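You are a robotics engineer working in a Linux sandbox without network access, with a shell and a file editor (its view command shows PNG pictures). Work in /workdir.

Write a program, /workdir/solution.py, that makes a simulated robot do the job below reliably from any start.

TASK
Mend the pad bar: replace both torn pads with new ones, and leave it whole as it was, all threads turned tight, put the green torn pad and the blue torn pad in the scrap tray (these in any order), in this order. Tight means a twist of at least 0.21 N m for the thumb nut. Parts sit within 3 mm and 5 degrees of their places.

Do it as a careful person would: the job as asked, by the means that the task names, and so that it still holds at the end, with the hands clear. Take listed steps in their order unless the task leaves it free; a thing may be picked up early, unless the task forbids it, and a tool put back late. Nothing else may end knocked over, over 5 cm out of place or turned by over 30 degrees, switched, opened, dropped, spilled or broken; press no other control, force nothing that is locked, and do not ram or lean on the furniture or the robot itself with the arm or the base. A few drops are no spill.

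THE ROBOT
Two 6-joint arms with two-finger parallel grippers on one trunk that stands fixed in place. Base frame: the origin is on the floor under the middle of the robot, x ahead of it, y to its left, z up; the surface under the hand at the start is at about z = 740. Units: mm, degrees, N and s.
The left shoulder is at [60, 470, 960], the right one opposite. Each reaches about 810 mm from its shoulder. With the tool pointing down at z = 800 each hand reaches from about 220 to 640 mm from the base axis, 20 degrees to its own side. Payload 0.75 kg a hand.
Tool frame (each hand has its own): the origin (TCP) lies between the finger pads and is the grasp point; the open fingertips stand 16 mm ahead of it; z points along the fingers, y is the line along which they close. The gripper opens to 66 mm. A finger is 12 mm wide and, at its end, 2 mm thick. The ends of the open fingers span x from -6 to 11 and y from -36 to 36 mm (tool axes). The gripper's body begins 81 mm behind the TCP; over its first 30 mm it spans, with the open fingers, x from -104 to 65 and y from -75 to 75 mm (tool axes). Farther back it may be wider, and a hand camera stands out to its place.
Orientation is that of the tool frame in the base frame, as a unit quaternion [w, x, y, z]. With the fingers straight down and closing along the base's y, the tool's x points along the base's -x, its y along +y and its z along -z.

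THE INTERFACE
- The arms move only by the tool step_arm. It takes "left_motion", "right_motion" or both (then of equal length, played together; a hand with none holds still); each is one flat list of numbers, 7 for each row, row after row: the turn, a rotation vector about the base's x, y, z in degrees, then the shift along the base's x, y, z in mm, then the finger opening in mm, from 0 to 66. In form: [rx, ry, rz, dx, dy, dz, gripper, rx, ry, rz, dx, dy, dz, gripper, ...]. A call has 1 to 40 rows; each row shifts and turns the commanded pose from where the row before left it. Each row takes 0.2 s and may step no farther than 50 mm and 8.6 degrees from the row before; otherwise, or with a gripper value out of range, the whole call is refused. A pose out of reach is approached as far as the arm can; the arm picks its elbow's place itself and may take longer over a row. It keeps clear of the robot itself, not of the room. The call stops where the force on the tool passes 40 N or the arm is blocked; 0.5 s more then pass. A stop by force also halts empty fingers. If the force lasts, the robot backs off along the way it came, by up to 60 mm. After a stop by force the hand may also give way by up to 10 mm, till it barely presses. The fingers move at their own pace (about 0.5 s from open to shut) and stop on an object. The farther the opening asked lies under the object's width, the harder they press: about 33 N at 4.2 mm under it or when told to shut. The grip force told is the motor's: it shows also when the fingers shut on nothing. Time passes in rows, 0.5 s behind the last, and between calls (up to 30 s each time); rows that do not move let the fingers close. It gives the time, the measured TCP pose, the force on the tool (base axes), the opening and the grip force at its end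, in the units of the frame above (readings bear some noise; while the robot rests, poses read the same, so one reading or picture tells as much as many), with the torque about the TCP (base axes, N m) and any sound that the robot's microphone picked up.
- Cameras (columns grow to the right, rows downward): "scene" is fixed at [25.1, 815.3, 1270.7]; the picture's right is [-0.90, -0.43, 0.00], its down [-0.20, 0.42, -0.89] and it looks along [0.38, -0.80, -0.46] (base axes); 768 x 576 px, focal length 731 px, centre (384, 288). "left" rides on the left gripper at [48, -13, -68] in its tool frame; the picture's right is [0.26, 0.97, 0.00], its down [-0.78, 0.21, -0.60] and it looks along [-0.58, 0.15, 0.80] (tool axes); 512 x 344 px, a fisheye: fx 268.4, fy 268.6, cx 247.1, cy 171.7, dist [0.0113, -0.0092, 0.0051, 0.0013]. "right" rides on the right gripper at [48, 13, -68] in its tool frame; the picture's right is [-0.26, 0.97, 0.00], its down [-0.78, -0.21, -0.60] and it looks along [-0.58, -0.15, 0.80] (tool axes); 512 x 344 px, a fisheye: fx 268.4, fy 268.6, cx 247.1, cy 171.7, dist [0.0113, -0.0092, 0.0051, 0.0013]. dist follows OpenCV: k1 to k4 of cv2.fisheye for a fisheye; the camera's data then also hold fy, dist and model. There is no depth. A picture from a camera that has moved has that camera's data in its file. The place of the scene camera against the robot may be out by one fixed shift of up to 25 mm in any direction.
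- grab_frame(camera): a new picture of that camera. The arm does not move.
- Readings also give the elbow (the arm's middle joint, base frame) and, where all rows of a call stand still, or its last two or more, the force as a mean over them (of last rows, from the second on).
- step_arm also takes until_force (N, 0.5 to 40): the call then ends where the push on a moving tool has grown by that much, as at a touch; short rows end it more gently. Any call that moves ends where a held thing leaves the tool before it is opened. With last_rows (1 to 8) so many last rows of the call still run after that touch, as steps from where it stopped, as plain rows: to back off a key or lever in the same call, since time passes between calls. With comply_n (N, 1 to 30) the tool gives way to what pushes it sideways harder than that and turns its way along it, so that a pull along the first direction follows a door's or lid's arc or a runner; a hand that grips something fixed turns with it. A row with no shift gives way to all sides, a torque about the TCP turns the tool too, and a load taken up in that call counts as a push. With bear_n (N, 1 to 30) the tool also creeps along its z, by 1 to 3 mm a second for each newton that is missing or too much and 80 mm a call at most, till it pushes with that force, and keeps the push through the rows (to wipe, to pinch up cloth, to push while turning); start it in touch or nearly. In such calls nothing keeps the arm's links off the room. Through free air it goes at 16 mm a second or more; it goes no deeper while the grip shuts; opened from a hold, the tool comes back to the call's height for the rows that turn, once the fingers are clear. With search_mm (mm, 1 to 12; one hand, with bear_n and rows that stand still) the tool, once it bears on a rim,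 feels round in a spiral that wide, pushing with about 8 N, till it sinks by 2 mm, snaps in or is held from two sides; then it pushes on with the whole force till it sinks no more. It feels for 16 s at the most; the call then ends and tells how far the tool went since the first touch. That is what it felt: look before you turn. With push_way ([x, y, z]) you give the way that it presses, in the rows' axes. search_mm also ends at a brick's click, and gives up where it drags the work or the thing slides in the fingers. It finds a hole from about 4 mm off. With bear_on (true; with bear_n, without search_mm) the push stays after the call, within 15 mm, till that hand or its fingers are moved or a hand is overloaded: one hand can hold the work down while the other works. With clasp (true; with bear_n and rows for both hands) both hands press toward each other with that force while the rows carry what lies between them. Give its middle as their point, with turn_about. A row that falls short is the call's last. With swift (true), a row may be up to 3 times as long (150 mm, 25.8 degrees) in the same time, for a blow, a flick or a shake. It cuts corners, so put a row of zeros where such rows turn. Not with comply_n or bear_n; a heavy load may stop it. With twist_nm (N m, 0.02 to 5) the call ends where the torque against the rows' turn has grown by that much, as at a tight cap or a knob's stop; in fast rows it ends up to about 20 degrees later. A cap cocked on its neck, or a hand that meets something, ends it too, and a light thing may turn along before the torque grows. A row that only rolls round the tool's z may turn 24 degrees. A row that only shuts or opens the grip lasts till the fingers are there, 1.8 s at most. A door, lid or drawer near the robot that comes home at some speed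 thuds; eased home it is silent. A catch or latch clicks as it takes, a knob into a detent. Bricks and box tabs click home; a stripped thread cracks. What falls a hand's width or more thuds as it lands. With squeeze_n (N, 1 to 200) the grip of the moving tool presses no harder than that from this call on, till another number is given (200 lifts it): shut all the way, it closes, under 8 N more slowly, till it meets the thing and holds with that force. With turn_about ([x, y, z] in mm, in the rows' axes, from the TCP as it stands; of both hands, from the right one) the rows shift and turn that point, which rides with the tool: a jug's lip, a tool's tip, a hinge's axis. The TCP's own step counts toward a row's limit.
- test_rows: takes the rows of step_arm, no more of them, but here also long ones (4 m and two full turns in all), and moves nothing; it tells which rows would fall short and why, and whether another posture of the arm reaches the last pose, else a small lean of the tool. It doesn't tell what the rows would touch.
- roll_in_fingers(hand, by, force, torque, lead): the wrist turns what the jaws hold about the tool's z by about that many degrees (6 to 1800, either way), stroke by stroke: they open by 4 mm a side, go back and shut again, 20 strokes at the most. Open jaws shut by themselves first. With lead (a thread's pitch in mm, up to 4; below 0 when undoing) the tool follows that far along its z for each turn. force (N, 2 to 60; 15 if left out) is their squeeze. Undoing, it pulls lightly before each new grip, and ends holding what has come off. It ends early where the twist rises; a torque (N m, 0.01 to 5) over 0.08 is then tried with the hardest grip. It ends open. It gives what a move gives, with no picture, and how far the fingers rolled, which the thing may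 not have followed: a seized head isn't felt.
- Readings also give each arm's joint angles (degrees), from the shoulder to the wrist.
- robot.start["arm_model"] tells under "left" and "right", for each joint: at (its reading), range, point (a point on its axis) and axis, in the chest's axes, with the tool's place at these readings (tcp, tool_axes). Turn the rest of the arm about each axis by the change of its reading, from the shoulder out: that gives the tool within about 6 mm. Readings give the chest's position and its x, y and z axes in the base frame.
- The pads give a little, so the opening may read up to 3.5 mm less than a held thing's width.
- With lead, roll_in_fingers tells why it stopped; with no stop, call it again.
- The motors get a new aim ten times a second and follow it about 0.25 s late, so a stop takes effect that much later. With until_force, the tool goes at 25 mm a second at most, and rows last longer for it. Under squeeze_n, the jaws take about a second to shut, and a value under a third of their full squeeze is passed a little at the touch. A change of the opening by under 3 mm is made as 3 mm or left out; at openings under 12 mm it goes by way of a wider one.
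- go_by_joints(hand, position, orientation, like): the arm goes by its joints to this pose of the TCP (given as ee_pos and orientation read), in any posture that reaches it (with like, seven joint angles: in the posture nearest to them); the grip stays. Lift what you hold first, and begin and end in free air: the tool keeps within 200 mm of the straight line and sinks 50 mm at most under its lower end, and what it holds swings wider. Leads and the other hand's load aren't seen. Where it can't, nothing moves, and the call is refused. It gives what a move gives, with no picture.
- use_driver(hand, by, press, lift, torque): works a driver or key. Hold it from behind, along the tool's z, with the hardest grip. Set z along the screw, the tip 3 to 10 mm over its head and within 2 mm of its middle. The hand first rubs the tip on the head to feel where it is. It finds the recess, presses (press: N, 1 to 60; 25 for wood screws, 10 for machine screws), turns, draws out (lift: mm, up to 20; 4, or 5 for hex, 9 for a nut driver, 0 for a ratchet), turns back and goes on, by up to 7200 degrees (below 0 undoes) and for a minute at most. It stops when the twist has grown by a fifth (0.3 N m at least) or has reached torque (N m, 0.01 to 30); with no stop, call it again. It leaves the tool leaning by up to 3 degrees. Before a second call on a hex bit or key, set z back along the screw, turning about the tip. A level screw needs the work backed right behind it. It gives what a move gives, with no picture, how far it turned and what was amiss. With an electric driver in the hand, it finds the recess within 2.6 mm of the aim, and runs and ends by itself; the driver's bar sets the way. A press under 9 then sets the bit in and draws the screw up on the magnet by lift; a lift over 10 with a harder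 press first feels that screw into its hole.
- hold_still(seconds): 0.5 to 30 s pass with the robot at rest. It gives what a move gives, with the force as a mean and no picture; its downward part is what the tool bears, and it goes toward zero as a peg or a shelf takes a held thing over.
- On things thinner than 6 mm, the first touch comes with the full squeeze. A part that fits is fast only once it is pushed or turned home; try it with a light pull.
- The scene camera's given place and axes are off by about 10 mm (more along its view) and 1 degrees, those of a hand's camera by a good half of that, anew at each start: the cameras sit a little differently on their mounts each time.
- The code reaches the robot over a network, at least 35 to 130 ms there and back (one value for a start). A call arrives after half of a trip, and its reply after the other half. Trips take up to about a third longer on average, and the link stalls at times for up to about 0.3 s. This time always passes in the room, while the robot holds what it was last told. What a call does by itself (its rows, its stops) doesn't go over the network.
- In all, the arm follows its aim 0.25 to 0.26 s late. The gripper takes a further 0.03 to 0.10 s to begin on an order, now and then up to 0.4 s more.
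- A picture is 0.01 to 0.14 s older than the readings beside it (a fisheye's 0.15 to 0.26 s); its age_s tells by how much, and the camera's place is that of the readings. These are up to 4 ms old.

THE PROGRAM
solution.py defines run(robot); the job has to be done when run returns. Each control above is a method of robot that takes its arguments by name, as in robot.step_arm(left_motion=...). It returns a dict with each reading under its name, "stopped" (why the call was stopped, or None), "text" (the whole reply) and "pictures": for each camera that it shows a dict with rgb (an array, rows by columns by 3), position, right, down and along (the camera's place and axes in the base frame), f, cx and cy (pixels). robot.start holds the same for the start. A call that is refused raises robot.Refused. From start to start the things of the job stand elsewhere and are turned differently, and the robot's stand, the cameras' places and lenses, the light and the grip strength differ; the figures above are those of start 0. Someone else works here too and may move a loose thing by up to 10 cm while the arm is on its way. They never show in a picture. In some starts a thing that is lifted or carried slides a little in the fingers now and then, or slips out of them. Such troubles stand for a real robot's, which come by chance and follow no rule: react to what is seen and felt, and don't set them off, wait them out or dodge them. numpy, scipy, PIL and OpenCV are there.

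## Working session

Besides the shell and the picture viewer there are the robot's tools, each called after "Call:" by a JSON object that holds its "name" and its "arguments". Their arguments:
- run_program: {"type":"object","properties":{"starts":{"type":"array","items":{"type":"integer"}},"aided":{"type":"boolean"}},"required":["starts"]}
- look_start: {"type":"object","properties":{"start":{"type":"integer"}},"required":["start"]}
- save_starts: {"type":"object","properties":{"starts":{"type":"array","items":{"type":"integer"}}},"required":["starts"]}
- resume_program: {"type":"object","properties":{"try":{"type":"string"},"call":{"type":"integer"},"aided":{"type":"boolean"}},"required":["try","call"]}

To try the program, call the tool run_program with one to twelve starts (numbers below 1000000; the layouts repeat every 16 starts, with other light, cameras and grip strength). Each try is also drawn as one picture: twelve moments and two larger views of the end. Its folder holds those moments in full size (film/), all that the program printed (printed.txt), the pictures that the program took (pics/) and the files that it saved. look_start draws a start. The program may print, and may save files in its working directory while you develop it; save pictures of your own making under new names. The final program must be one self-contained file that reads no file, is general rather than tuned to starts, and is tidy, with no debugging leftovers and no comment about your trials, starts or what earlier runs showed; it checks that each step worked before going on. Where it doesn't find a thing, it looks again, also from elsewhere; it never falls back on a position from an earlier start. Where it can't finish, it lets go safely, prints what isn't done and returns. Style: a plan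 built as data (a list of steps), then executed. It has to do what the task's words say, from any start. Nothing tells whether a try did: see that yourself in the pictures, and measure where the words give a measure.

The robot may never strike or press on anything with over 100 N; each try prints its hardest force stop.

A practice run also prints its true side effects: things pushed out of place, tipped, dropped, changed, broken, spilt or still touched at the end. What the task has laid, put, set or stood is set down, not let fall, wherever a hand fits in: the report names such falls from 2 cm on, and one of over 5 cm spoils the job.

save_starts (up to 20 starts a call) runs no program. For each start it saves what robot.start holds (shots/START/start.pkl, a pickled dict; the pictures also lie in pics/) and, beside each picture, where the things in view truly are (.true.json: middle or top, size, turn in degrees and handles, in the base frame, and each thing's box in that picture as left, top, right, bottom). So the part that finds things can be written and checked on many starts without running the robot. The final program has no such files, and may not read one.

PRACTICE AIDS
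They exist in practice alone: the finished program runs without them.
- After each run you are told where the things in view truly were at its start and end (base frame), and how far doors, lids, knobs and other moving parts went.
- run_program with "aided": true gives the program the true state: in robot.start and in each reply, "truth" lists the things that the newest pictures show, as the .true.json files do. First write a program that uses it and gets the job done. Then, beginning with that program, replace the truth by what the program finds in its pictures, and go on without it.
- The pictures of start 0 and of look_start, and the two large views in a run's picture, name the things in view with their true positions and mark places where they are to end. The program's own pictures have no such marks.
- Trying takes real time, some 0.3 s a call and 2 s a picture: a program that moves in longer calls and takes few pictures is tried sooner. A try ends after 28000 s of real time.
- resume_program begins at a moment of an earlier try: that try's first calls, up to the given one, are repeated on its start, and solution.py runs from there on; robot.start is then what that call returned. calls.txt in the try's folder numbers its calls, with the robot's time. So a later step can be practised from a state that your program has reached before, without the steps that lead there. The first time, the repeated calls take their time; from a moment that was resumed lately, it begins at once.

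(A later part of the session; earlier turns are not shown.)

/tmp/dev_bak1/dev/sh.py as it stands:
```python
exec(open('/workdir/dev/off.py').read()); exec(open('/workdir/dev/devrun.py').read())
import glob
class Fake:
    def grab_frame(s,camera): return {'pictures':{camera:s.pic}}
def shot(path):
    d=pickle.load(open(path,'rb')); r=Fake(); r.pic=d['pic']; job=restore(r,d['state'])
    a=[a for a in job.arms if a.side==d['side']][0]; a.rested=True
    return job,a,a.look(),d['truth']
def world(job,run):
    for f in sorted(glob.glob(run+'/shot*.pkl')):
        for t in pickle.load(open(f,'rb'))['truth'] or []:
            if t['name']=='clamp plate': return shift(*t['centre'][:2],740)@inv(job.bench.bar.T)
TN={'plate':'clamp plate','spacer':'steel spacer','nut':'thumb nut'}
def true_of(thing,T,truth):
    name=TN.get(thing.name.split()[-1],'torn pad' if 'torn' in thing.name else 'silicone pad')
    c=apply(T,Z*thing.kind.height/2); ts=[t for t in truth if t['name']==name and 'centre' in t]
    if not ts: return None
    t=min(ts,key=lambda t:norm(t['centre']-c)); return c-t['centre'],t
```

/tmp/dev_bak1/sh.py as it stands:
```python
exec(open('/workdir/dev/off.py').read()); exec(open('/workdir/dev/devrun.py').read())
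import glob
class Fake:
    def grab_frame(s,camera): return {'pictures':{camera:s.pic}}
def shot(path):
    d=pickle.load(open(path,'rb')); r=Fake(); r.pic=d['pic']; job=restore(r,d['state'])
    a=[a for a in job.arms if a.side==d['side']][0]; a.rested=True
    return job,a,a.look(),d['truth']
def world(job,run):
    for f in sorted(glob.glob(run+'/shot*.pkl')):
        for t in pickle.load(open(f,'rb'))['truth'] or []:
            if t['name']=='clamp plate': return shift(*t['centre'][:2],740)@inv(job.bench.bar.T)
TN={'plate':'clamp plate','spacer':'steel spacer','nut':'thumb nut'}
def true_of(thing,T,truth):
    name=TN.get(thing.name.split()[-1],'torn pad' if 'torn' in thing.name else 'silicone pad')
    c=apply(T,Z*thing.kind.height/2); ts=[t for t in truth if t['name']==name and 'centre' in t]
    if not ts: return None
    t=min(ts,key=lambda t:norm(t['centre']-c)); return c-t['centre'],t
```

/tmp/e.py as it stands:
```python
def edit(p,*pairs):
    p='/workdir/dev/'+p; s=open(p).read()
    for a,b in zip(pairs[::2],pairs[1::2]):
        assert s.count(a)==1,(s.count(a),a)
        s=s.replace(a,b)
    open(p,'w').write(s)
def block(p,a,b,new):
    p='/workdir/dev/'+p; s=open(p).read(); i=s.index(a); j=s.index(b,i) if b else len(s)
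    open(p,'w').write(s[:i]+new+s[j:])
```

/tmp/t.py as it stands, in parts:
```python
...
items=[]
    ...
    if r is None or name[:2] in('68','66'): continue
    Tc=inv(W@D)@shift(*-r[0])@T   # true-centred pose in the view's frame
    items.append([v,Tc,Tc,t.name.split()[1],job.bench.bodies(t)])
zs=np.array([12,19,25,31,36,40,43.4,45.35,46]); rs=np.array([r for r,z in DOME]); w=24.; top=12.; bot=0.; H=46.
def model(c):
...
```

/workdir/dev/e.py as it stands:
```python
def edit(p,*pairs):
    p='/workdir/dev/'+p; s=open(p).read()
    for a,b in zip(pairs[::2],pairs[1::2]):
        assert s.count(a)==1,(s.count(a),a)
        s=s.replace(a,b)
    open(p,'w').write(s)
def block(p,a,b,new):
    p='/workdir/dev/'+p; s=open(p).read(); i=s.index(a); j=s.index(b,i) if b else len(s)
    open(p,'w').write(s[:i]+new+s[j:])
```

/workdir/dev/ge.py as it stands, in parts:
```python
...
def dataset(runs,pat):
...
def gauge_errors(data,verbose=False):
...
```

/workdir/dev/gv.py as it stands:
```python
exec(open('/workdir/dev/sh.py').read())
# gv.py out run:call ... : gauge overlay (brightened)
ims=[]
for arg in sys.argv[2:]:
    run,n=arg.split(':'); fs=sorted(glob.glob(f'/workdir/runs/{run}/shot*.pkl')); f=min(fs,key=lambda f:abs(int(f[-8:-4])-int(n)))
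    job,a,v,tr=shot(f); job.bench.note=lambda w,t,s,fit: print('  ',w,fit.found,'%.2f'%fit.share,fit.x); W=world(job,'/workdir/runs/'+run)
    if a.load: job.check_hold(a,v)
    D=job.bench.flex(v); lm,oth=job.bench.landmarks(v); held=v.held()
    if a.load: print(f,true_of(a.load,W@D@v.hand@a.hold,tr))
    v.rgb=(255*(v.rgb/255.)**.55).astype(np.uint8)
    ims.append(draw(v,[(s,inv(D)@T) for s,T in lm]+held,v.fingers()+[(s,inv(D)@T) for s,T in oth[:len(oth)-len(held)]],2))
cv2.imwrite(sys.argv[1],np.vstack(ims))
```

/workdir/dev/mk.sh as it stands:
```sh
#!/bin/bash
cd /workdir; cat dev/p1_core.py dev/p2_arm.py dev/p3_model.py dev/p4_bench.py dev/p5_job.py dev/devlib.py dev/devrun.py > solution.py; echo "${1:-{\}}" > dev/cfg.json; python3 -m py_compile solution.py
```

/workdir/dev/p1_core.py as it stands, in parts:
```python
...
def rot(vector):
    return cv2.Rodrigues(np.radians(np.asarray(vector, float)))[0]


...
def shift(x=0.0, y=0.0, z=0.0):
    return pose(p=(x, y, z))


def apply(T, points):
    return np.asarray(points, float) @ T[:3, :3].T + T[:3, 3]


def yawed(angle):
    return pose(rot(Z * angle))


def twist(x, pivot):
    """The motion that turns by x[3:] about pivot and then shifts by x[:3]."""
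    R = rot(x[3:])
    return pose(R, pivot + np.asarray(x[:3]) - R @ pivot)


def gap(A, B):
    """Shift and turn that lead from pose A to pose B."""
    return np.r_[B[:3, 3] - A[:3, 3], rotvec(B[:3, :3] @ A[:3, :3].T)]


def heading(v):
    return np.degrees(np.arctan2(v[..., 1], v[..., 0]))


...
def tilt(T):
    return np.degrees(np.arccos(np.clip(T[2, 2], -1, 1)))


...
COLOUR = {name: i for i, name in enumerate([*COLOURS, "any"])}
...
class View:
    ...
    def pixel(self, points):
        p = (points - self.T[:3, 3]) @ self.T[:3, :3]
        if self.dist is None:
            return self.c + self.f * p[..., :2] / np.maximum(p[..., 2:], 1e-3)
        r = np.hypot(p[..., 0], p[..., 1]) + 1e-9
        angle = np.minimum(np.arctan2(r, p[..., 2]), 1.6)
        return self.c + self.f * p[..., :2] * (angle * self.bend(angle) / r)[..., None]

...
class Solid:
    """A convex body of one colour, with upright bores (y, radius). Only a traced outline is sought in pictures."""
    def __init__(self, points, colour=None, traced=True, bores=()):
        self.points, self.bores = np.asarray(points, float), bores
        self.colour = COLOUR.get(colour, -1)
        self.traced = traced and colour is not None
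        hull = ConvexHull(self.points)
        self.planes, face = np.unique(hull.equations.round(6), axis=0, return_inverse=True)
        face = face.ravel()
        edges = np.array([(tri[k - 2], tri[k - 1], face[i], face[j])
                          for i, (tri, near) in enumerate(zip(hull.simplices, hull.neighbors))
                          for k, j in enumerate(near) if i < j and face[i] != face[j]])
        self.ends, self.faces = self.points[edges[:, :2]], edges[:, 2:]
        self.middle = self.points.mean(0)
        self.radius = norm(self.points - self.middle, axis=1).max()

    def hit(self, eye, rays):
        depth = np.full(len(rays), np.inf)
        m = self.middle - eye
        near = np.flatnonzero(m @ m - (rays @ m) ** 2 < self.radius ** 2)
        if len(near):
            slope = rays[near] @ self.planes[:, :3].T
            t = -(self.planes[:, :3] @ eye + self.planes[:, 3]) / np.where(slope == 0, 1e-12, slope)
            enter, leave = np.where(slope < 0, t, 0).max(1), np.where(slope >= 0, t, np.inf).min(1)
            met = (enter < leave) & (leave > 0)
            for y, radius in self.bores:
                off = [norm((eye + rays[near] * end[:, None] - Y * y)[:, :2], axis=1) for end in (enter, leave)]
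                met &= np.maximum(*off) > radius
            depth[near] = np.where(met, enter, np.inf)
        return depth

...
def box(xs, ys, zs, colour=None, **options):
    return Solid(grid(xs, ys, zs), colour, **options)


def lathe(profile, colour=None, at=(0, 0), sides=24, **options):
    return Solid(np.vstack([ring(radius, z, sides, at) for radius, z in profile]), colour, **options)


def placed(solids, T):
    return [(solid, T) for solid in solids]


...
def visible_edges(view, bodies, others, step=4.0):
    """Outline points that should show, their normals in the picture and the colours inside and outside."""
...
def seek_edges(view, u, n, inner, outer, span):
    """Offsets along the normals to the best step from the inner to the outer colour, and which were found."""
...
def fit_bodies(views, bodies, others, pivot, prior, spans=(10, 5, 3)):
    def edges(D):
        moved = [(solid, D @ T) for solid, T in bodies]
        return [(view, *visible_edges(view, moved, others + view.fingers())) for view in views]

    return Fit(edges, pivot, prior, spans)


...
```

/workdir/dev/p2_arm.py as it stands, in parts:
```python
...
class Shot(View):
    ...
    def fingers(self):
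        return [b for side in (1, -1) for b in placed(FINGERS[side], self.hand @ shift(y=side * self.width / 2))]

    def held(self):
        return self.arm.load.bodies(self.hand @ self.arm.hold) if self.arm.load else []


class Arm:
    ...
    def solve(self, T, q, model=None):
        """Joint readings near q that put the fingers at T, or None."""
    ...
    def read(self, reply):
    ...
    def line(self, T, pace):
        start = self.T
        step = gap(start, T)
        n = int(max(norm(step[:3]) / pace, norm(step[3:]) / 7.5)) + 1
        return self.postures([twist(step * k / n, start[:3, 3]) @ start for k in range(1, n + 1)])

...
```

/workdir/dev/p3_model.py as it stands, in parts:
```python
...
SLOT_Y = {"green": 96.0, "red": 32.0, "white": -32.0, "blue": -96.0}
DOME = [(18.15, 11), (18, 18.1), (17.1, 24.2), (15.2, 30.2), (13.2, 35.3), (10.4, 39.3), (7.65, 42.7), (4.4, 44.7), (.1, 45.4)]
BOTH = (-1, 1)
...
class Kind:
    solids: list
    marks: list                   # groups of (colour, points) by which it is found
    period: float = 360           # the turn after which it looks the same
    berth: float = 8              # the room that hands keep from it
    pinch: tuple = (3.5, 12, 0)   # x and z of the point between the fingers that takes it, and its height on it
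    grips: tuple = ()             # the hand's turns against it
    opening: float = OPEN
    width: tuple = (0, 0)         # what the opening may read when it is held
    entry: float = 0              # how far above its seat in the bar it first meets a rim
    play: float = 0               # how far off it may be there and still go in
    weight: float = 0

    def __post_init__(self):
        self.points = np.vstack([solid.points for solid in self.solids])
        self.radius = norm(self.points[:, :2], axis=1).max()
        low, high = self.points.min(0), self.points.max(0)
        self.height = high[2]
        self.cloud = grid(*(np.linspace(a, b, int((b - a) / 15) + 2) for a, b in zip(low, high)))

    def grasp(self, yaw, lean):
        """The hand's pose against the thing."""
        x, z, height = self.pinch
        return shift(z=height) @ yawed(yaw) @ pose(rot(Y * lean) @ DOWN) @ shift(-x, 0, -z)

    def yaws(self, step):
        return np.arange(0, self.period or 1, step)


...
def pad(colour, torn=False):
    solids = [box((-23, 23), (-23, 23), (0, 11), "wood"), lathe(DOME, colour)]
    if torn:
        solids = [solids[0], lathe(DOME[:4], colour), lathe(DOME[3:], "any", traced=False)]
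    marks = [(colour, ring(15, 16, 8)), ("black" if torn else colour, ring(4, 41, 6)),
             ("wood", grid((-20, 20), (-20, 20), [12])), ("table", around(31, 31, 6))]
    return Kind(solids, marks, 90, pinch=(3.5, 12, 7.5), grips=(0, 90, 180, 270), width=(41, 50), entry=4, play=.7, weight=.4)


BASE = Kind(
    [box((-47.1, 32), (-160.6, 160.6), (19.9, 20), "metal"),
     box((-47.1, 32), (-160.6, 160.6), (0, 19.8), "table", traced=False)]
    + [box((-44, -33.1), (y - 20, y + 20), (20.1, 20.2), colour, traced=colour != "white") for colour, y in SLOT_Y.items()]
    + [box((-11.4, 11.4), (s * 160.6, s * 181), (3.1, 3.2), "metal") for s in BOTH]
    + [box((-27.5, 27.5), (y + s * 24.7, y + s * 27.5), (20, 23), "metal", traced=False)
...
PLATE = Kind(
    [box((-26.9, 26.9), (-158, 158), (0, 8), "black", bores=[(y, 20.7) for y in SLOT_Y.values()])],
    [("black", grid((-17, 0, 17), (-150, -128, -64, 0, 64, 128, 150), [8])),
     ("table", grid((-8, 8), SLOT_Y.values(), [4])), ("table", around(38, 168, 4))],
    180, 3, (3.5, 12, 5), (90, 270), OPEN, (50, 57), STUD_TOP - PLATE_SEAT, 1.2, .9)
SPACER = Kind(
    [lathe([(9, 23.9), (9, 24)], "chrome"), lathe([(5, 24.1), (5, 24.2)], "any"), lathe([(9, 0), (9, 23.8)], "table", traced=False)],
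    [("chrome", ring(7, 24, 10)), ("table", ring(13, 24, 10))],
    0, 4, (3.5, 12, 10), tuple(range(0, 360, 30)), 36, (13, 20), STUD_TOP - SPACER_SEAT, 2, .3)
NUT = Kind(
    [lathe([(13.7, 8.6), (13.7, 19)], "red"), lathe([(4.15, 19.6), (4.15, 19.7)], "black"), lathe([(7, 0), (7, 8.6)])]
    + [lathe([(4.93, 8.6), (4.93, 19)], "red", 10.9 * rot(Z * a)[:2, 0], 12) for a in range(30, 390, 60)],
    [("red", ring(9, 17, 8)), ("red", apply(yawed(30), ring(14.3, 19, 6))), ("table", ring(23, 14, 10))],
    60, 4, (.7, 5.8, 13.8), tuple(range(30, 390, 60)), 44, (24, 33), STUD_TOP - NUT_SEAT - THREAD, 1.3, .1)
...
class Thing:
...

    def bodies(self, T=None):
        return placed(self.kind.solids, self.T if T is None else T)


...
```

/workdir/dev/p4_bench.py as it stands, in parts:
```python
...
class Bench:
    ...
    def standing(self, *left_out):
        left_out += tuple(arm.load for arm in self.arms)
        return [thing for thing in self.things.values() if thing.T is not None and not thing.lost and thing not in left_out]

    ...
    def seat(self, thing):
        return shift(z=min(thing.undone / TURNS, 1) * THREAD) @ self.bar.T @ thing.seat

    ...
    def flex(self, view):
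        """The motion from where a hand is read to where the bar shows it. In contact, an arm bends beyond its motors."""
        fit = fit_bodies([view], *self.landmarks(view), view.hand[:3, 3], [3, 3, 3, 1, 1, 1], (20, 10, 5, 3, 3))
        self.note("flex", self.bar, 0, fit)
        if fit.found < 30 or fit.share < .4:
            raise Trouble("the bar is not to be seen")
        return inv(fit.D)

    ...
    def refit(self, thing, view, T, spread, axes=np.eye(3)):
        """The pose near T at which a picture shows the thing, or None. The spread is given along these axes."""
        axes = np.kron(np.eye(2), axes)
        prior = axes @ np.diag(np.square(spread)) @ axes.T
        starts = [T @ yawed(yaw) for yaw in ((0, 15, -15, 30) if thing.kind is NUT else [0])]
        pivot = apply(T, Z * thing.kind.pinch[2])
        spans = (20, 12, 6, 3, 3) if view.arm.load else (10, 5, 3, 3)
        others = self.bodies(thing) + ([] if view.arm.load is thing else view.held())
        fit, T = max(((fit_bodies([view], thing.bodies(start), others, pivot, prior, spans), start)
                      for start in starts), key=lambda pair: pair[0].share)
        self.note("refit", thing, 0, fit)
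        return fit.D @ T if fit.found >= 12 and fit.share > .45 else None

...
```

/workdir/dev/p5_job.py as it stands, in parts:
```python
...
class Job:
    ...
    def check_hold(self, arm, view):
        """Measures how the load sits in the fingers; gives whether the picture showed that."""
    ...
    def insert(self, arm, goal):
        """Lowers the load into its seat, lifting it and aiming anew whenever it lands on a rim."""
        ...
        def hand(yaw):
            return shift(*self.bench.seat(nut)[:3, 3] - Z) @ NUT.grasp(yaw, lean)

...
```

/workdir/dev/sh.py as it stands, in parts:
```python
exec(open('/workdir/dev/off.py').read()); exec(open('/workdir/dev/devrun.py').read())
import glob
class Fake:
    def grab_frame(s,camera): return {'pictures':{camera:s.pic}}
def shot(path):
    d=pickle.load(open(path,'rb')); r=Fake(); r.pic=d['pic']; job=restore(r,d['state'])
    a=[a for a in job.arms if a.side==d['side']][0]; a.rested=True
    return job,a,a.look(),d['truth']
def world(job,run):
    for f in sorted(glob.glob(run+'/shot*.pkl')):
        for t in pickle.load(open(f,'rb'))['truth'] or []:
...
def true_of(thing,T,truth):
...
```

```bash
cd /workdir; cat > dev/ba.py <<'E'
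exec(open('/workdir/dev/ge.py').read())
import random
random.seed(1)
files=[f for d in sorted(glob.glob('/workdir/runs/044*')) for f in sorted(glob.glob(d+'/shot*.pkl'))]
random.shuffle(files); Ws={}; items=[]; cnt=collections.Counter()
for f in files:
    d=os.path.dirname(f); raw=pickle.load(open(f,'rb')); st=raw['state']
    if st['floor'] is None and raw['state']['things']['leaflet']['T'] is None: continue
    load=[a['load'] for a in st['arms'] if a['side']==raw['side']][0]
    key=(load or 'none').split()[-1]+('+' if st['things']['plate']['seated'] else '-')
    if cnt[key]>=45 or key.startswith('spacer') or (load and 'torn' in load): continue
    job,a,v,tr=shot(f)
    if d not in Ws: Ws[d]=world(job,d)
    W=Ws[d]
    L=apply(inv(job.bench.bar.T),v.hand[:3,3])
    if abs(L[0])>40 or abs(L[1])>170 or L[2]>230: continue
    try: D=job.bench.flex(v)
    except Trouble: continue
    things=[]
    for t in job.bench.standing():
        if t.firm and 'torn' not in t.name and t.kind is not SPACER:
            T=W@job.bench.seat(t) if t.kind is not NUT else W@t.T
            if t.name.startswith('new'): T=W@t.T
            things.append([t,T,T,[1e-3]*6 if t.kind is BASE else [.5,.5,.05,.1,.1,3 if t.kind is NUT else .4]])
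    if a.load:
        if not job.check_hold(a,v): continue
        T=W@D@v.hand@a.hold; r=true_of(a.load,T,tr)
        if r is None or norm(r[0])>6: continue
        c=apply(T,Z*{PLATE.height:4,NUT.height:9.5}.get(a.load.kind.height,23)); Tc=shift(*(r[1]['centre']-c))@T
        things.append([a.load,Tc,T,[.5,.5,.5,5,5,5]])
    others=[(s,W@T) for s,T in job.bench.bodies(*[t[0] for t in things])]+[(s,W@D@T) for s,T in v.fingers()]
    v.T=W@D@v.T; cnt[key]+=1
    items.append((v,things,others,key))
    if len(items)>=260: break
print(cnt)
names='pw ptop pH r0 r1 r2 r3 r4 r5 r6 r7 qx qy qbore qz0 qz1 bx0 bx1 by lx0 lx1 ly bz nr nz0 nz1 bias'.split()
th=dict(zip(names,[23,11,45.4,*[r for r,z in DOME[:8]],26.9,158,20.7,0,8,-47.1,32,160.6,-44,-33.1,20,20,1,8.6,19,0]))
zs=(np.array([z for r,z in DOME])-11)/34.4
def solids(t):
    g=th
    if t.kind is BASE:
        return ([box((g['bx0'],g['bx1']),(-g['by'],g['by']),(g['bz']-.1,g['bz']),'metal'),box((g['bx0'],g['bx1']),(-g['by'],g['by']),(0,g['bz']-.2),'table',traced=False)]
          +[box((g['lx0'],g['lx1']),(y-g['ly'],y+g['ly']),(g['bz']+.1,g['bz']+.2),c,traced=c!='white') for c,y in SLOT_Y.items()]+BASE.solids[8:])
    if t.kind is PLATE: return [box((-g['qx'],g['qx']),(-g['qy'],g['qy']),(g['qz0'],g['qz1']),'black',bores=[(y,g['qbore']) for y in SLOT_Y.values()])]
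    if t.kind is NUT:
        k=g['nr']; zz=(g['nz0'],g['nz1'])
        return [lathe([(13.7*k,z) for z in zz],'red'),lathe([(4.15,19.6),(4.15,19.7)],'black',traced=False),lathe([(7,0),(7,8.6)])]+[lathe([(4.93*k,z) for z in zz],'red',10.9*k*rot(Z*a)[:2,0],12) for a in range(30,390,60)]
    return [box((-g['pw'],g['pw']),(-g['pw'],g['pw']),(0,g['ptop']),'wood'),lathe(list(zip([g['r%d'%k] for k in range(8)]+[.1],g['ptop']+zs*(g['pH']-g['ptop']))),t.name.split()[-2],sides=36)]
def fields(t,L,inner):
    g=th; F={}; o=np.ones((len(L),1)); sx,sy,z=np.sign(L[:,:1]),np.sign(L[:,1:2]),L[:,2:]
    if t.kind is BASE:
        m=(inner==COLOUR['metal'])[:,None]; near=lambda v,w: abs(v-w)<.05
        F['bx0']=m*near(L[:,:1],g['bx0'])*X; F['bx1']=m*near(L[:,:1],g['bx1'])*X; F['by']=m*near(abs(L[:,1:2]),g['by'])*sy*Y
        F['lx0']=~m*near(L[:,:1],g['lx0'])*X; F['lx1']=~m*near(L[:,:1],g['lx1'])*X
        dy=(L[:,1:2]%64)-32; F['ly']=~m*near(abs(dy),g['ly'])*np.sign(dy)*Y; F['bz']=o*Z
    elif t.kind is PLATE:
        rel=L*(1,0,0)+Y*((L[:,1:2]%64)-32); bore=(abs(L[:,:1])<g['qx']-.1)&(abs(L[:,1:2])<140)
        F['qx']=~bore*L*X/g['qx']; F['qy']=~bore*(abs(L[:,1:2])>g['qy']-.1)*sy*Y; F['qbore']=bore*rel/g['qbore']
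        k=(z-g['qz0'])/(g['qz1']-g['qz0']); F['qz0']=(1-k)*Z; F['qz1']=k*Z
    elif t.kind is NUT:
        k=(z-g['nz0'])/(g['nz1']-g['nz0']); F['nr']=L*(1,1,0)/g['nr']; F['nz0']=(1-k)*Z; F['nz1']=k*Z
    else:
        wood=(inner==COLOUR['wood'])[:,None]; rad=L*(1,1,0)/(norm(L[:,:2],axis=1,keepdims=True)+1e-9); k=(z-g['ptop'])/(g['pH']-g['ptop'])
        F['pw']=wood*L*(1,1,0)/g['pw']; F['ptop']=Z*np.where(wood,z/g['ptop'],1-k); F['pH']=~wood*Z*k
        for i in range(8): F['r%d'%i]=~wood*rad*np.interp(k[:,0],zs,np.eye(9)[i])[:,None]
    return F
NS=len(names); FIX=os.environ.get('FIX','').split()
for it in range(7):
    A=np.eye(NS)*1e-1; b=np.zeros(NS); tot=[]; res=collections.defaultdict(list); cache={}
    for v,things,others,key in items:
        for t,*_ in things:
            if t.name not in cache: cache[t.name]=solids(t)
        bod=[placed(cache[t.name],T) for t,_,T,_ in things]; n=6+6*len(things); H=np.zeros((n+NS,n+NS)); gr=np.zeros(n+NS); cam=v.T[:3,3]; pivs=[]
        H[:6,:6]=np.eye(6)/9
        for i,(t,Tc,T,sd) in enumerate(things):
            up=Z*{PLATE.height:4,NUT.height:9.5}.get(t.kind.height,23); piv=apply(T,up); pivs.append(piv); sl=slice(6+6*i,12+6*i)
            x0=np.r_[piv-apply(Tc,up),gap(Tc,T)[3:]]; H[sl,sl]+=np.diag(1/np.square(sd)); gr[sl]-=x0/np.square(sd)
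            P,nn,inner,outer=visible_edges(v,bod[i],[x for j,B in enumerate(bod) if j!=i for x in B]+others,4)
            if len(P)<3: continue
            u=v.pixel(P); off,ok=seek_edges(v,u,nn,inner,outer,6 if it<2 else 3); P,nn,off,inner,u=P[ok],nn[ok],off[ok],inner[ok],u[ok]
            if len(P)<3: continue
            L=apply(inv(T),P); J=np.zeros((len(P),n+NS)); d=lambda Q:((v.pixel(Q)-u)*nn).sum(1)*100
            for k,e in enumerate(np.eye(6)*.01): J[:,k]=d(apply(twist(e,cam),P)); J[:,6+6*i+k]=d(apply(twist(e,piv),P))
            for nm,f in fields(t,L,inner).items(): J[:,n+names.index(nm)]=d(apply(T,L+.01*f))
            J[:,-1]=1; off=off-th['bias']
            wt=1/(1+(off/(2.5 if it<2 else 1.0))**2)**2*.3; H+=J.T*wt@J; gr+=J.T*wt@off; tot+=list(off)
        Hi=inv(H[:n,:n]); A+=H[n:,n:]-H[n:,:n]@Hi@H[:n,n:]; b+=gr[n:]-H[n:,:n]@Hi@gr[:n]; x=Hi@gr[:n]
        Dc=twist(x[:6],cam); v.T=inv(Dc)@v.T
        for i,th_ in enumerate(things): th_[2]=twist(x[6+6*i:12+6*i],pivs[i])@th_[2]
        if not key.startswith('none'): t,Tc,T,_=things[-1]; res[key].append((T-Tc)[:3,3])
    for nm in FIX: A[names.index(nm),names.index(nm)]+=1e9
    if it:
        for nm,dd in zip(names,np.linalg.solve(A,b)): th[nm]+=dd
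    print(it,'med %.3f'%np.median(np.abs(tot)),len(tot),' '.join('%s=%.2f'%kv for kv in th.items()),flush=True)
print({k:np.mean(v,0) for k,v in res.items()}); print(dict(zip(names,np.sqrt(np.diag(inv(A))).round(2).tolist())))
E
time FIX="bz" python3 dev/ba.py
```

```text
Counter({'nut+': 45, 'pad-': 45, 'plate-': 45, 'none-': 45, 'none+': 45, 'plate+': 24})
0 med 0.333 97414 pw=23.00 ptop=11.00 pH=45.40 r0=18.15 r1=18.00 r2=17.10 r3=15.20 r4=13.20 r5=10.40 r6=7.65 r7=4.40 qx=26.90 qy=158.00 qbore=20.70 qz0=0.00 qz1=8.00 bx0=-47.10 bx1=32.00 by=160.60 lx0=-44.00 lx1=-33.10 ly=20.00 bz=20.00 nr=1.00 nz0=8.60 nz1=19.00 bias=0.00
1 med 0.362 97352 pw=23.57 ptop=11.67 pH=46.50 r0=18.58 r1=18.47 r2=17.45 r3=15.58 r4=13.39 r5=10.58 r6=7.72 r7=4.57 qx=26.84 qy=158.18 qbore=20.22 qz0=0.36 qz1=8.05 bx0=-47.05 bx1=32.69 by=160.90 lx0=-44.41 lx1=-33.26 ly=20.10 bz=20.00 nr=1.01 nz0=7.90 nz1=18.47 bias=-0.04
2 med 0.420 94842 pw=23.86 ptop=11.66 pH=46.75 r0=18.73 r1=18.63 r2=17.55 r3=15.69 r4=13.38 r5=10.38 r6=7.51 r7=4.15 qx=26.90 qy=158.17 qbore=20.05 qz0=0.19 qz1=7.74 bx0=-47.01 bx1=32.94 by=160.88 lx0=-44.37 lx1=-33.18 ly=20.14 bz=20.00 nr=1.01 nz0=7.44 nz1=18.08 bias=-0.10
3 med 0.333 94783 pw=23.90 ptop=11.73 pH=46.75 r0=18.76 r1=18.65 r2=17.58 r3=15.73 r4=13.41 r5=10.37 r6=7.47 r7=3.88 qx=26.91 qy=158.13 qbore=19.96 qz0=0.44 qz1=7.79 bx0=-46.94 bx1=33.03 by=160.86 lx0=-44.36 lx1=-33.20 ly=20.14 bz=20.00 nr=1.01 nz0=7.66 nz1=18.22 bias=-0.07
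4 med 0.238 95118 pw=23.90 ptop=11.82 pH=46.55 r0=18.77 r1=18.64 r2=17.60 r3=15.78 r4=13.49 r5=10.51 r6=7.66 r7=4.44 qx=26.89 qy=158.11 qbore=19.93 qz0=0.64 qz1=7.88 bx0=-46.90 bx1=33.06 by=160.84 lx0=-44.34 lx1=-33.22 ly=20.13 bz=20.00 nr=1.01 nz0=7.81 nz1=18.44 bias=-0.04
5 med 0.226 95131 pw=23.89 ptop=11.90 pH=46.47 r0=18.78 r1=18.63 r2=17.60 r3=15.79 r4=13.53 r5=10.59 r6=7.76 r7=4.61 qx=26.88 qy=158.09 qbore=19.91 qz0=0.76 qz1=7.94 bx0=-46.88 bx1=33.06 by=160.82 lx0=-44.33 lx1=-33.23 ly=20.12 bz=20.00 nr=1.01 nz0=7.88 nz1=18.58 bias=-0.02
6 med 0.216 95121 pw=23.88 ptop=11.97 pH=46.41 r0=18.80 r1=18.61 r2=17.60 r3=15.80 r4=13.55 r5=10.63 r6=7.83 r7=4.75 qx=26.88 qy=158.09 qbore=19.91 qz0=0.83 qz1=7.97 bx0=-46.86 bx1=33.06 by=160.81 lx0=-44.32 lx1=-33.23 ly=20.12 bz=20.00 nr=1.01 nz0=7.93 nz1=18.63 bias=-0.01
{'nut+': array([-0.05,  0.08, -0.  ]), 'pad-': array([ 0.64, -0.54, -0.13]), 'plate-': array([-0.03, -0.14, -0.05]), 'plate+': array([ 0.06, -0.04,  0.14])}
{'pw': 0.03, 'ptop': 0.08, 'pH': 0.16, 'r0': 0.03, 'r1': 0.03, 'r2': 0.03, 'r3': 0.04, 'r4': 0.07, 'r5': 0.1, 'r6': 0.14, 'r7': 0.3, 'qx': 0.02, 'qy': 0.07, 'qbore': 0.02, 'qz0': 0.1, 'qz1': 0.1, 'bx0': 0.05, 'bx1': 0.06, 'by': 0.08, 'lx0': 0.05, 'lx1': 0.04, 'ly': 0.04, 'bz': 0.0, 'nr': 0.0, 'nz0': 0.23, 'nz1': 0.19, 'bias': 0.03}
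real	3m5.506s
user	3m52.890s
sys	0m4.007s
```

```bash
cd /workdir; python3 - <<'E'
import sys; sys.path.insert(0,'dev')
from e import *
edit('p3_model.py',"DOME = [(18.15, 11), (18, 18.1), (17.1, 24.2), (15.2, 30.2), (13.2, 35.3), (10.4, 39.3), (7.65, 42.7), (4.4, 44.7), (.1, 45.4)]",
"DOME = [(18.8, 12), (18.6, 19.1), (17.6, 25.2), (15.8, 31.2), (13.55, 36.3), (10.65, 40.3), (7.85, 43.7), (4.75, 45.7), (.1, 46.4)]",
'box((-23, 23), (-23, 23), (0, 11), "wood")','box((-23.9, 23.9), (-23.9, 23.9), (0, 12), "wood")',
'box((-47.1, 32), (-160.6, 160.6), (19.9, 20), "metal")','box((-46.85, 33.05), (-160.8, 160.8), (19.9, 20), "metal")',
'box((-47.1, 32), (-160.6, 160.6), (0, 19.8)','box((-46.85, 33.05), (-160.8, 160.8), (0, 19.8)',
'box((-44, -33.1), (y - 20, y + 20)','box((-44.3, -33.2), (y - 20.1, y + 20.1)',
'(s * 160.6, s * 181)','(s * 160.8, s * 181)',
'(y, 20.7)','(y, 19.9)',
'lathe([(13.7, 8.6), (13.7, 19)], "red")','lathe([(13.8, 8), (13.8, 18.7)], "red")',
'lathe([(7, 0), (7, 8.6)])','lathe([(7, 0), (7, 8)])',
'lathe([(4.93, 8.6), (4.93, 19)], "red", 10.9 *','lathe([(5, 8), (5, 18.7)], "red", 11 *')
E
cat > /tmp/t2.py <<'E'
exec(open('/workdir/dev/ge.py').read())
for pat in (r'insert (plate)',r'insert (\w+ nut)',r'insert (new \w+ pad)'):
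    print(pat); gauge_errors(dataset('044* 042*',pat),pat.endswith('pad)'))
E
time python3 /tmp/t2.py | awk 'NR<6 || NR%3==0 || /mean/'
```

```text
insert (plate)
28 mean [ 0.03  0.08 -0.09  0.87  1.  ] std [0.39 0.76 0.59] p90 [0.58 1.04 0.96] max [0.63 2.35 1.26] minshare 0.77
insert (\w+ nut)
27 mean [ 0.11  0.05 -0.1   0.68  1.  ] std [0.86 1.08 0.78] p90 [1.3  1.78 1.3 ] max [2.39 2.55 1.88] minshare 0.59
insert (new \w+ pad)
48:350 new blue pad left [-0.49  0.33 -1.79] share 0.75 [ 0.14 -0.11 -2.33  0.34  0.67  1.42] lean 9
58:487 new blue pad left [ 0.64  0.43 -1.24] share 0.83 [-0.36  0.03 -0.94  0.37  0.93 -0.11] lean 26
58:598 new green pad left [ 0.16 -0.68 -0.76] share 0.76 [ 0.57  0.5  -0.18  2.47 -0.3  -1.55] lean 10
65:328 new blue pad left [-0.01 -0.68 -1.66] share 0.85 [ 0.05  0.76  0.82  1.66 -0.31 -0.81] lean 2
65:373 new green pad left [ 0.83 -1.91 -1.47] share 0.74 [ 0.13  0.1   0.16 -1.34  0.02  0.28] lean 22
65:398 new green pad left [ 0.73 -2.23 -0.87] share 0.87 [ 0.3   0.04  1.28 -2.24 -1.55  1.36] lean 23
67:508 new blue pad left [ 0.37 -0.52 -0.76] share 0.87 [ 0.34 -0.   -1.43  0.49  0.52  1.43] lean 2
68:367 new blue pad right [ 0.45  1.71 -1.57] share 0.47 [ 0.47  0.33 -2.45 -3.13 -0.24  0.66] lean 15
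68:413 new green pad left [ 0.51  0.24 -0.51] share 0.83 [ 0.7  -0.26 -1.2  -0.05 -1.52  0.36] lean 9
69:333 new blue pad right [-0.92  0.32 -2.25] share 0.61 [-0.11  0.54 -1.1   2.02 -1.89 -0.18] lean 11
69:378 new green pad left [ 0.76 -1.24 -1.15] share 0.76 [ 0.48  0.94 -1.78  2.24 -0.42 -0.88] lean 2
70:340 new blue pad left [ 0.64 -1.51 -0.1 ] share 0.83 [-0.03  0.26  0.61  2.53  0.32  0.04] lean 2
70:441 new green pad left [-0.76  1.02 -1.81] share 0.77 [-0.69  0.78 -0.55  0.68 -0.28 -0.32] lean 9
71:345 new blue pad left [ 1.28 -0.48 -0.92] share 0.76 [ 0.24 -0.27 -0.81  2.07  0.01  1.13] lean 3
72:495 new blue pad left [-0.07 -1.21 -2.47] share 0.72 [ 0.3  -0.44 -1.23 -0.82 -0.39  0.85] lean 16
72:525 new blue pad left [-0.43 -1.41 -2.29] share 0.76 [ 0.38 -0.25 -1.33  0.17 -0.7   0.22] lean 16
73:413 new green pad left [-0.18 -0.78 -0.86] share 0.77 [ 0.    0.54 -0.95  2.86  0.58  1.63] lean 1
75:369 new blue pad left [ 0.07 -0.51 -2.03] share 0.80 [ 0.47 -0.6  -0.11 -0.91 -0.35  0.25] lean 10
76:345 new blue pad left [-0.1  -0.26 -0.46] share 0.74 [ 0.64  0.51 -0.73  0.38 -0.41 -0.63] lean 2
79:332 new blue pad left [ 0.28 -0.24 -1.91] share 0.78 [ 0.3   0.27 -1.1   1.07  0.25  1.87] lean 2
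59 mean [ 0.14 -0.53 -1.16  0.77  1.  ] std [0.48 0.98 0.75] p90 [0.76 1.83 2.04] max [1.63 2.82 4.41] minshare 0.47
real	0m36.592s
user	0m48.142s
sys	0m0.571s
```

```bash
cd /workdir; time FIX=1 python3 - <<'E'
s=open('/tmp/t.py').read().replace("zs=np.array([12,19,25,31,36,40,43.4,45.35,46])","zs=np.array([z for r,z in DOME])").replace("H=46.","H=46.4").replace("/34\n","/34.4\n").replace("shift(*-r[0])@T","shift(*(r[1]['centre']-apply(T,Z*23)))@T")
s+='''
ims=[]
for v,Tc,T,c,others in items[::9][:6]:
    im=cv2.resize(np.ascontiguousarray((255*(v.rgb[...,::-1]/255.)**.6).astype(np.uint8)),None,fx=2,fy=2,interpolation=cv2.INTER_CUBIC)
    B=pad(c).solids; f=fit_bodies([v],placed(B,T),others,apply(Tc,Z*23),[2,2,2,3,3,3],(8,4,3)); T=f.D@T
    P,n,inner,outer=visible_edges(v,placed(B,T),others+v.fingers(),4); u=v.pixel(P); off,ok=seek_edges(v,u,n,inner,outer,4)
    for p,nn,o,k in zip(u,n,off,ok):
        a=tuple(np.rint(p*2+.5).astype(int)); cv2.circle(im,a,1,(255,0,255),-1)
        if k: cv2.line(im,a,tuple(np.rint((p+nn*o*8)*2+.5).astype(int)),(0,255,255),1)
    ims.append(im[:560,230:760])
cv2.imwrite('/tmp/g.png',np.vstack([np.hstack(ims[:3]),np.hstack(ims[3:])]))
'''
exec(s)
E
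```

```text
0 med|off| 0.51 pos [ 0.14 -0.16 -0.53] [0.4  0.38 0.4 ] w 23.52 bot -0.00 top 11.96 H 46.42 [18.52 18.15 17.14 15.34 13.21 10.42  7.72  4.82  0.1 ]
1 med|off| 0.35 pos [-0.01 -0.08 -0.46] [0.44 0.49 0.48] w 23.30 bot -0.00 top 11.88 H 46.48 [18.42 18.06 17.06 15.24 13.13 10.38  7.63  4.57  0.1 ]
2 med|off| 0.30 pos [-0.06  0.11 -0.25] [0.45 0.5  0.55] w 23.23 bot -0.00 top 11.79 H 46.47 [18.38 18.06 17.07 15.25 13.13 10.38  7.62  4.5   0.1 ]
3 med|off| 0.29 pos [-0.07  0.14 -0.18] [0.45 0.5  0.57] w 23.21 bot -0.00 top 11.54 H 46.20 [18.38 18.09 17.13 15.28 13.19 10.41  7.66  4.47  0.1 ]
4 med|off| 0.29 pos [-0.06  0.08 -0.08] [0.45 0.47 0.54] w 23.17 bot -0.00 top 11.46 H 46.10 [18.35 18.1  17.16 15.29 13.23 10.44  7.7   4.47  0.1 ]
5 med|off| 0.28 pos [-0.05  0.06 -0.06] [0.45 0.45 0.54] w 23.14 bot -0.00 top 11.40 H 46.03 [18.33 18.11 17.18 15.3  13.26 10.47  7.73  4.47  0.1 ]
6 med|off| 0.27 pos [-0.06  0.06 -0.05] [0.45 0.45 0.53] w 23.11 bot -0.00 top 11.34 H 45.98 [18.3  18.11 17.2  15.31 13.28 10.48  7.74  4.51  0.1 ]
[(18.3, 11.34), (18.11, 18.49), (17.2, 24.63), (15.31, 30.67), (13.28, 35.81), (10.48, 39.84), (7.74, 43.26), (4.51, 45.27), (0.1, 45.98)]
real	0m31.140s
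user	0m54.668s
sys	0m0.471s
```

View /tmp/g.png

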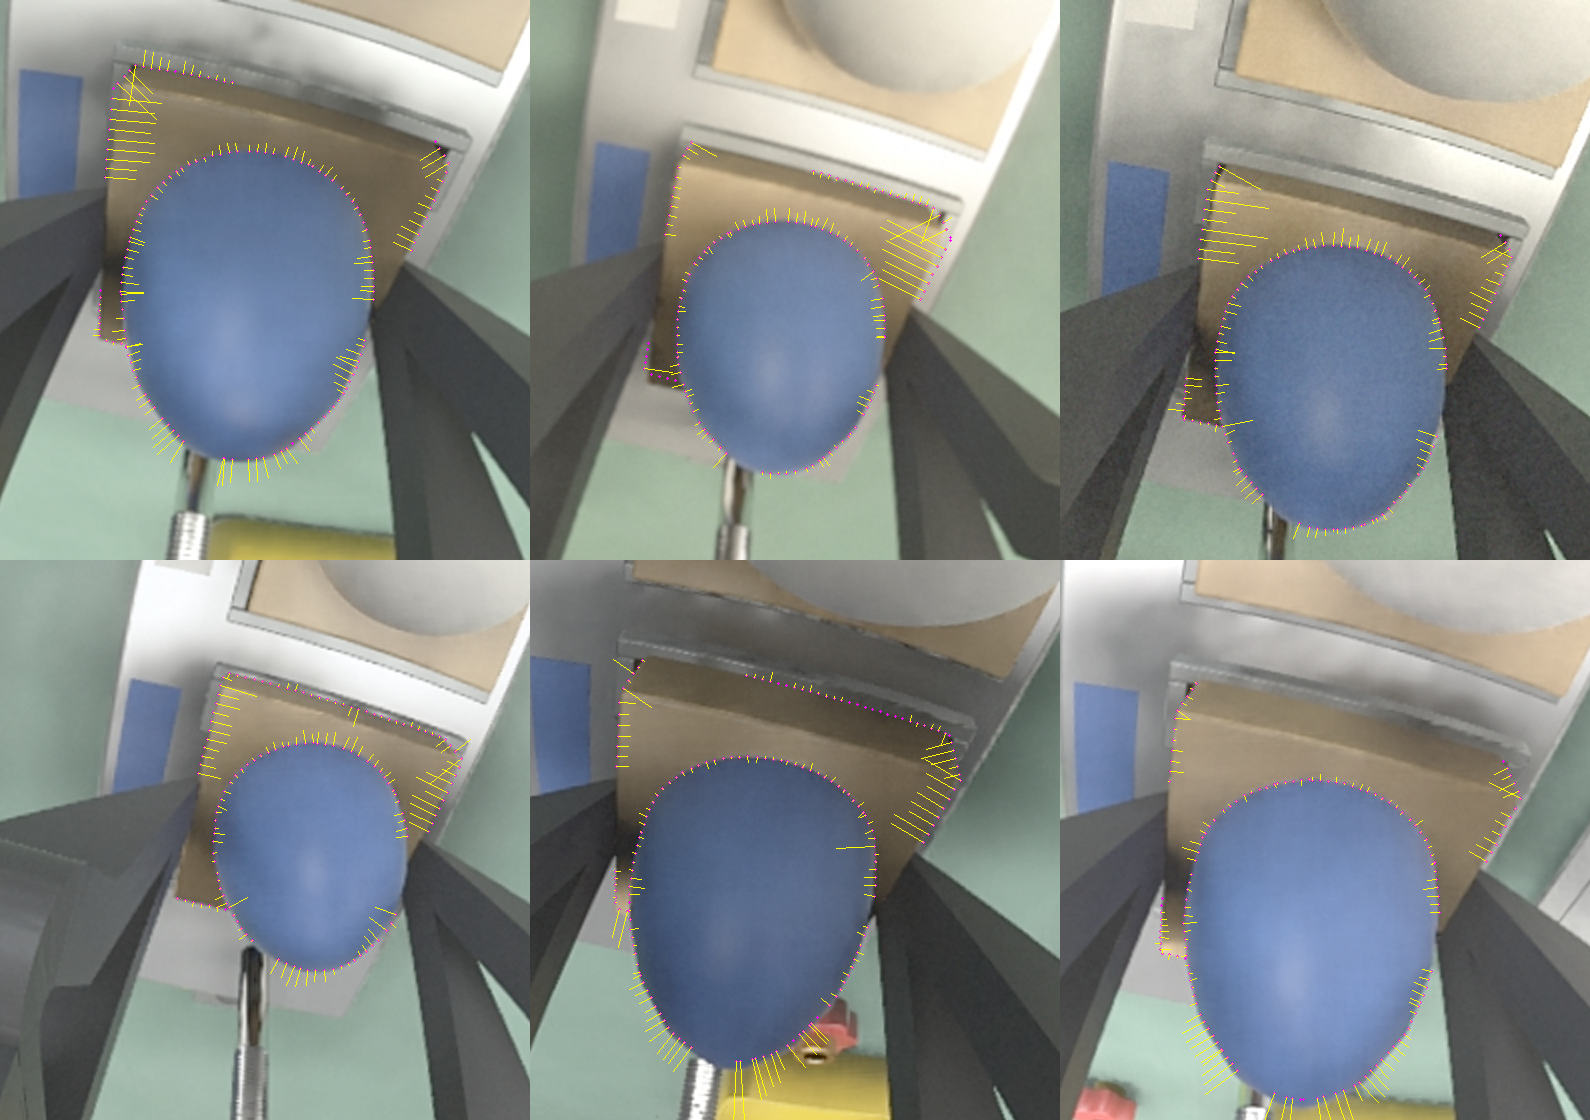

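```bash
cd /workdir; cat > /tmp/t3.py <<'E'
exec(open('/workdir/dev/ge.py').read())
data=dataset('044* 042*',r'insert (new \w+ pad)'); R=[]
for name,job,a,v,tr,W,t in data:
    job.check_hold(a,v); D=job.bench.flex(v); T=v.hand@a.hold; others=job.bench.bodies(t); c=t.name.split()[1]
    if abs(a.hold[1,0])>.7: T=T@yawed(90)
    s=np.ones(3); piv=apply(T,Z*23)
    for it in range(6):
        B=[Solid(x.points*s,col) for x,col in zip(t.kind.solids,('wood',c))]
        P,n,inner,outer=visible_edges(v,placed(B,T),others+v.fingers(),3); u=v.pixel(P); off,ok=seek_edges(v,u,n,inner,outer,5 if it<2 else 3); P,n,off,u=P[ok],n[ok],off[ok],u[ok]
        L=apply(inv(T),P); d=lambda Q:((v.pixel(Q)-u)*n).sum(1)*100
        J=np.column_stack([d(apply(twist(e,piv),P)) for e in np.eye(6)*.01]+[d(apply(T,L+.01*L*e)) for e in np.eye(3)])
        wt=1/(1+(off/(3 if it<2 else 1))**2)**2; Pr=np.diag(1/np.square([5,5,5,5,5,5,.1,.1,1e-5]))
        x=np.linalg.solve(J.T*wt@J+Pr,J.T*wt@off); T=twist(x[:6],piv)@T; s=s+x[6:]
    r=true_of(t,W@D@T,tr)
    if r: R.append([*s,a.width,*(apply(W@D@T,Z*23)-r[1]['centre']),np.median(abs(off))])
R=np.array(R); print(R[::4]); np.set_printoptions(precision=3); print(np.median(R,0),R.std(0),np.corrcoef(R[:,1],R[:,3])[0,1])
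E
python3 /tmp/t3.py
```

```text
[[ 0.96  0.95  1.   45.1  -0.92  2.35  0.27  0.24]
 [ 1.    0.96  1.   45.    0.84  0.39  0.61  0.23]
 [ 0.95  0.93  1.   45.   -1.39  2.49  2.78  0.21]
 [ 0.98  0.97  1.   45.1   0.13  0.07  0.24  0.28]
 [ 0.98  0.96  1.   45.   -0.49  1.44  0.51  0.2 ]
 [ 0.97  0.95  1.   45.   -0.11  0.9   0.9   0.21]
 [ 0.98  0.96  1.   45.1   0.06  1.33  0.2   0.28]
 [ 1.04  0.98  1.   45.    0.01 -1.15 -1.04  0.3 ]
 [ 0.97  0.95  1.   45.1  -0.63  0.72  2.34  0.18]
 [ 1.04  0.99  1.   45.1  -0.83  1.62 -2.36  0.22]
 [ 0.95  0.94  1.   45.1  -0.87  2.49  2.11  0.22]
 [ 0.98  0.97  1.   45.    0.19 -0.49 -1.09  0.22]
 [ 0.97  0.95  1.   45.   -0.42  1.17  1.07  0.24]
 [ 0.98  0.96  1.   45.   -2.04  1.27 -0.35  0.2 ]
 [ 1.    0.97  1.   44.8   0.11  0.54  0.44  0.3 ]]
[ 0.978  0.957  1.    45.    -0.373  0.898  0.444  0.238] [0.024 0.016 0.    0.076 0.508 1.146 1.512 0.066] 0.03502555032118433
```

```bash
cd /workdir; cat > /tmp/t3.py <<'E'
exec(open('/workdir/dev/ge.py').read())
data=dataset('044* 042*',r'insert (new \w+ pad)')
Ds=[]
for name,job,a,v,tr,W,t in data:
    job.check_hold(a,v); Ds.append((job.bench.flex(v),v.hand@a.hold))
for s in ([1,1,1],[.97,.97,1],[.98,.98,1],[.985,.962,1],[1,.97,1],[1,.96,1],[1.01,.97,1],[1,.97,1.01]):
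  R=[]
  for (name,job,a,v,tr,W,t),(D,T) in zip(data,Ds):
    others=job.bench.bodies(t); c=t.name.split()[1]
    if abs(a.hold[1,0])>.7: T=T@yawed(90)
    B=[Solid(x.points*s,col) for x,col in zip(t.kind.solids,('wood',c))]
    ax=np.kron(np.eye(2),yawed(heading(v.hand[:3,1])-90)[:3,:3])
    f=fit_bodies([v],placed(B,T),others,apply(T,Z*7.5),ax@np.diag(np.square([.8,.6,3,1.5,4,3]))@ax.T,(10,6,3,3)); T=W@D@f.D@T
    r=true_of(t,T,tr)
    if r: R.append([*(apply(T,Z*23)-r[1]['centre']),f.share,tilt(T)-r[1]['tilt']])
  R=np.array(R); print(s,R.mean(0),R.std(0))
E
python3 /tmp/t3.py
```

```text
[1, 1, 1] [ 0.13 -0.5  -1.35  0.77  0.06] [0.49 0.97 0.77 0.09 1.11]
[0.97, 0.97, 1] [-0.16  0.51  0.03  0.83  0.15] [0.47 0.64 0.76 0.1  0.98]
[0.98, 0.98, 1] [-0.07  0.15 -0.45  0.82  0.06] [0.45 0.64 0.71 0.1  0.96]
[0.985, 0.962, 1] [-0.19  0.48  0.19  0.88  0.49] [0.46 0.65 0.67 0.1  0.91]
[1, 0.97, 1] [-0.09  0.09 -0.3   0.88  0.33] [0.44 0.63 0.58 0.09 0.86]
[1, 0.96, 1] [-0.17  0.31  0.07  0.87  0.65] [0.45 0.64 0.64 0.1  1.02]
[1.01, 0.97, 1] [-0.07 -0.07 -0.45  0.88  0.35] [0.43 0.66 0.6  0.09 1.  ]
[1, 0.97, 1.01] [-0.08  0.02 -0.66  0.88  0.43] [0.44 0.65 0.57 0.1  0.88]
```

```bash
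cd /workdir; python3 - <<'E'
import sys; sys.path.insert(0,'dev')
from e import *
edit('p1_core.py',"""        self.points, self.bores = np.asarray(points, float), bores
""","""        self.points, self.tint, self.bores = np.asarray(points, float), colour, bores
""",
"""    def hit(self, eye, rays):""","""    def scaled(self, by):
        return Solid(self.points * by, self.tint, self.traced, self.bores)

    def hit(self, eye, rays):""")
edit('p3_model.py',"""    weight: float = 0

""","""    weight: float = 0
    squash: float = 0             # the share by which it gets narrower between the fingers

""",
"""        self.height = high[2]
""","""        self.height = high[2]
        self.squeezed = [[solid.scaled(1 - self.squash * axis) for solid in self.solids] for axis in (X, Y)]
""",
"""width=(41, 50), entry=4, play=.7, weight=.4)""","""width=(41, 50), entry=4, play=.7,
                weight=.4, squash=.032)""",
"""    def bodies(self, T=None):
        return placed(self.kind.solids, self.T if T is None else T)
""","""    def bodies(self, T=None, hold=None):
        solids = self.kind.solids if hold is None else self.kind.squeezed[int(abs(hold[1, 1]) > .7)]
        return placed(solids, self.T if T is None else T)
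""")
edit('p2_arm.py',"self.arm.load.bodies(self.hand @ self.arm.hold) if","self.arm.load.bodies(self.hand @ self.arm.hold, self.arm.hold) if")
edit('p4_bench.py',"""        others = self.bodies(thing) + ([] if view.arm.load is thing else view.held())
        fit, T = max(((fit_bodies([view], thing.bodies(start), others,""","""        hold = view.arm.hold if view.arm.load is thing else None
        others = self.bodies(thing) + (view.held() if hold is None else [])
        fit, T = max(((fit_bodies([view], thing.bodies(start, hold), others,""")
E
grep -n "UNSEEN" runs/044_start{66,68,73}/log.txt | grep pad | head -12; python3 dev/gv.py /tmp/g.png 044_start66:$(grep -m1 'UNSEEN new' runs/044_start66/log.txt | awk '{print $1}') 044_start68:377
```

```text
runs/044_start66/log.txt:165: 334   570 UNSEEN new blue pad
runs/044_start66/log.txt:185: 364   619 UNSEEN new blue pad
runs/044_start66/log.txt:205: 397   673 UNSEEN new blue pad
runs/044_start66/log.txt:225: 429   726 UNSEEN new blue pad
runs/044_start66/log.txt:245: 462   780 UNSEEN new blue pad
runs/044_start68/log.txt:147: 301   507 UNSEEN torn blue pad
runs/044_start68/log.txt:168: 334   556 UNSEEN new blue pad
runs/044_start73/log.txt:167: 333   570 UNSEEN new blue pad
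   refit 45 0.35 [-0.43 -0.59  1.4   4.19 -0.78 -0.58]
   refit 46 0.40 [-0.48 -1.44  1.89  4.43 -1.76 -0.81]
   flex 162 0.95 [ 0.5   0.76 -0.52  0.28  0.12 -0.05]
/workdir/runs/044_start66/shot0334.pkl (array([ 1.12,  2.26, -2.25]), {'name': 'silicone pad', 'centre': [483.0, -48.0, 786.0], 'size': [48.0, 48.0, 46.0], 'yaw': -1.0, 'tilt': 5, 'foot_top_z': [760.0, 812.0]})
   refit 66 0.61 [-0.22 -0.74  1.68  6.94 -0.73 -1.43]
   flex 177 0.90 [ 0.1   0.64  0.15  0.18  0.02 -0.05]
/workdir/runs/044_start68/shot0377.pkl (array([-0.34,  0.43, -0.58]), {'name': 'silicone pad', 'centre': [434.0, -48.0, 785.0], 'size': [48.0, 48.0, 46.0], 'yaw': 0.0, 'tilt': 3, 'foot_top_z': [760.0, 810.0]})
```

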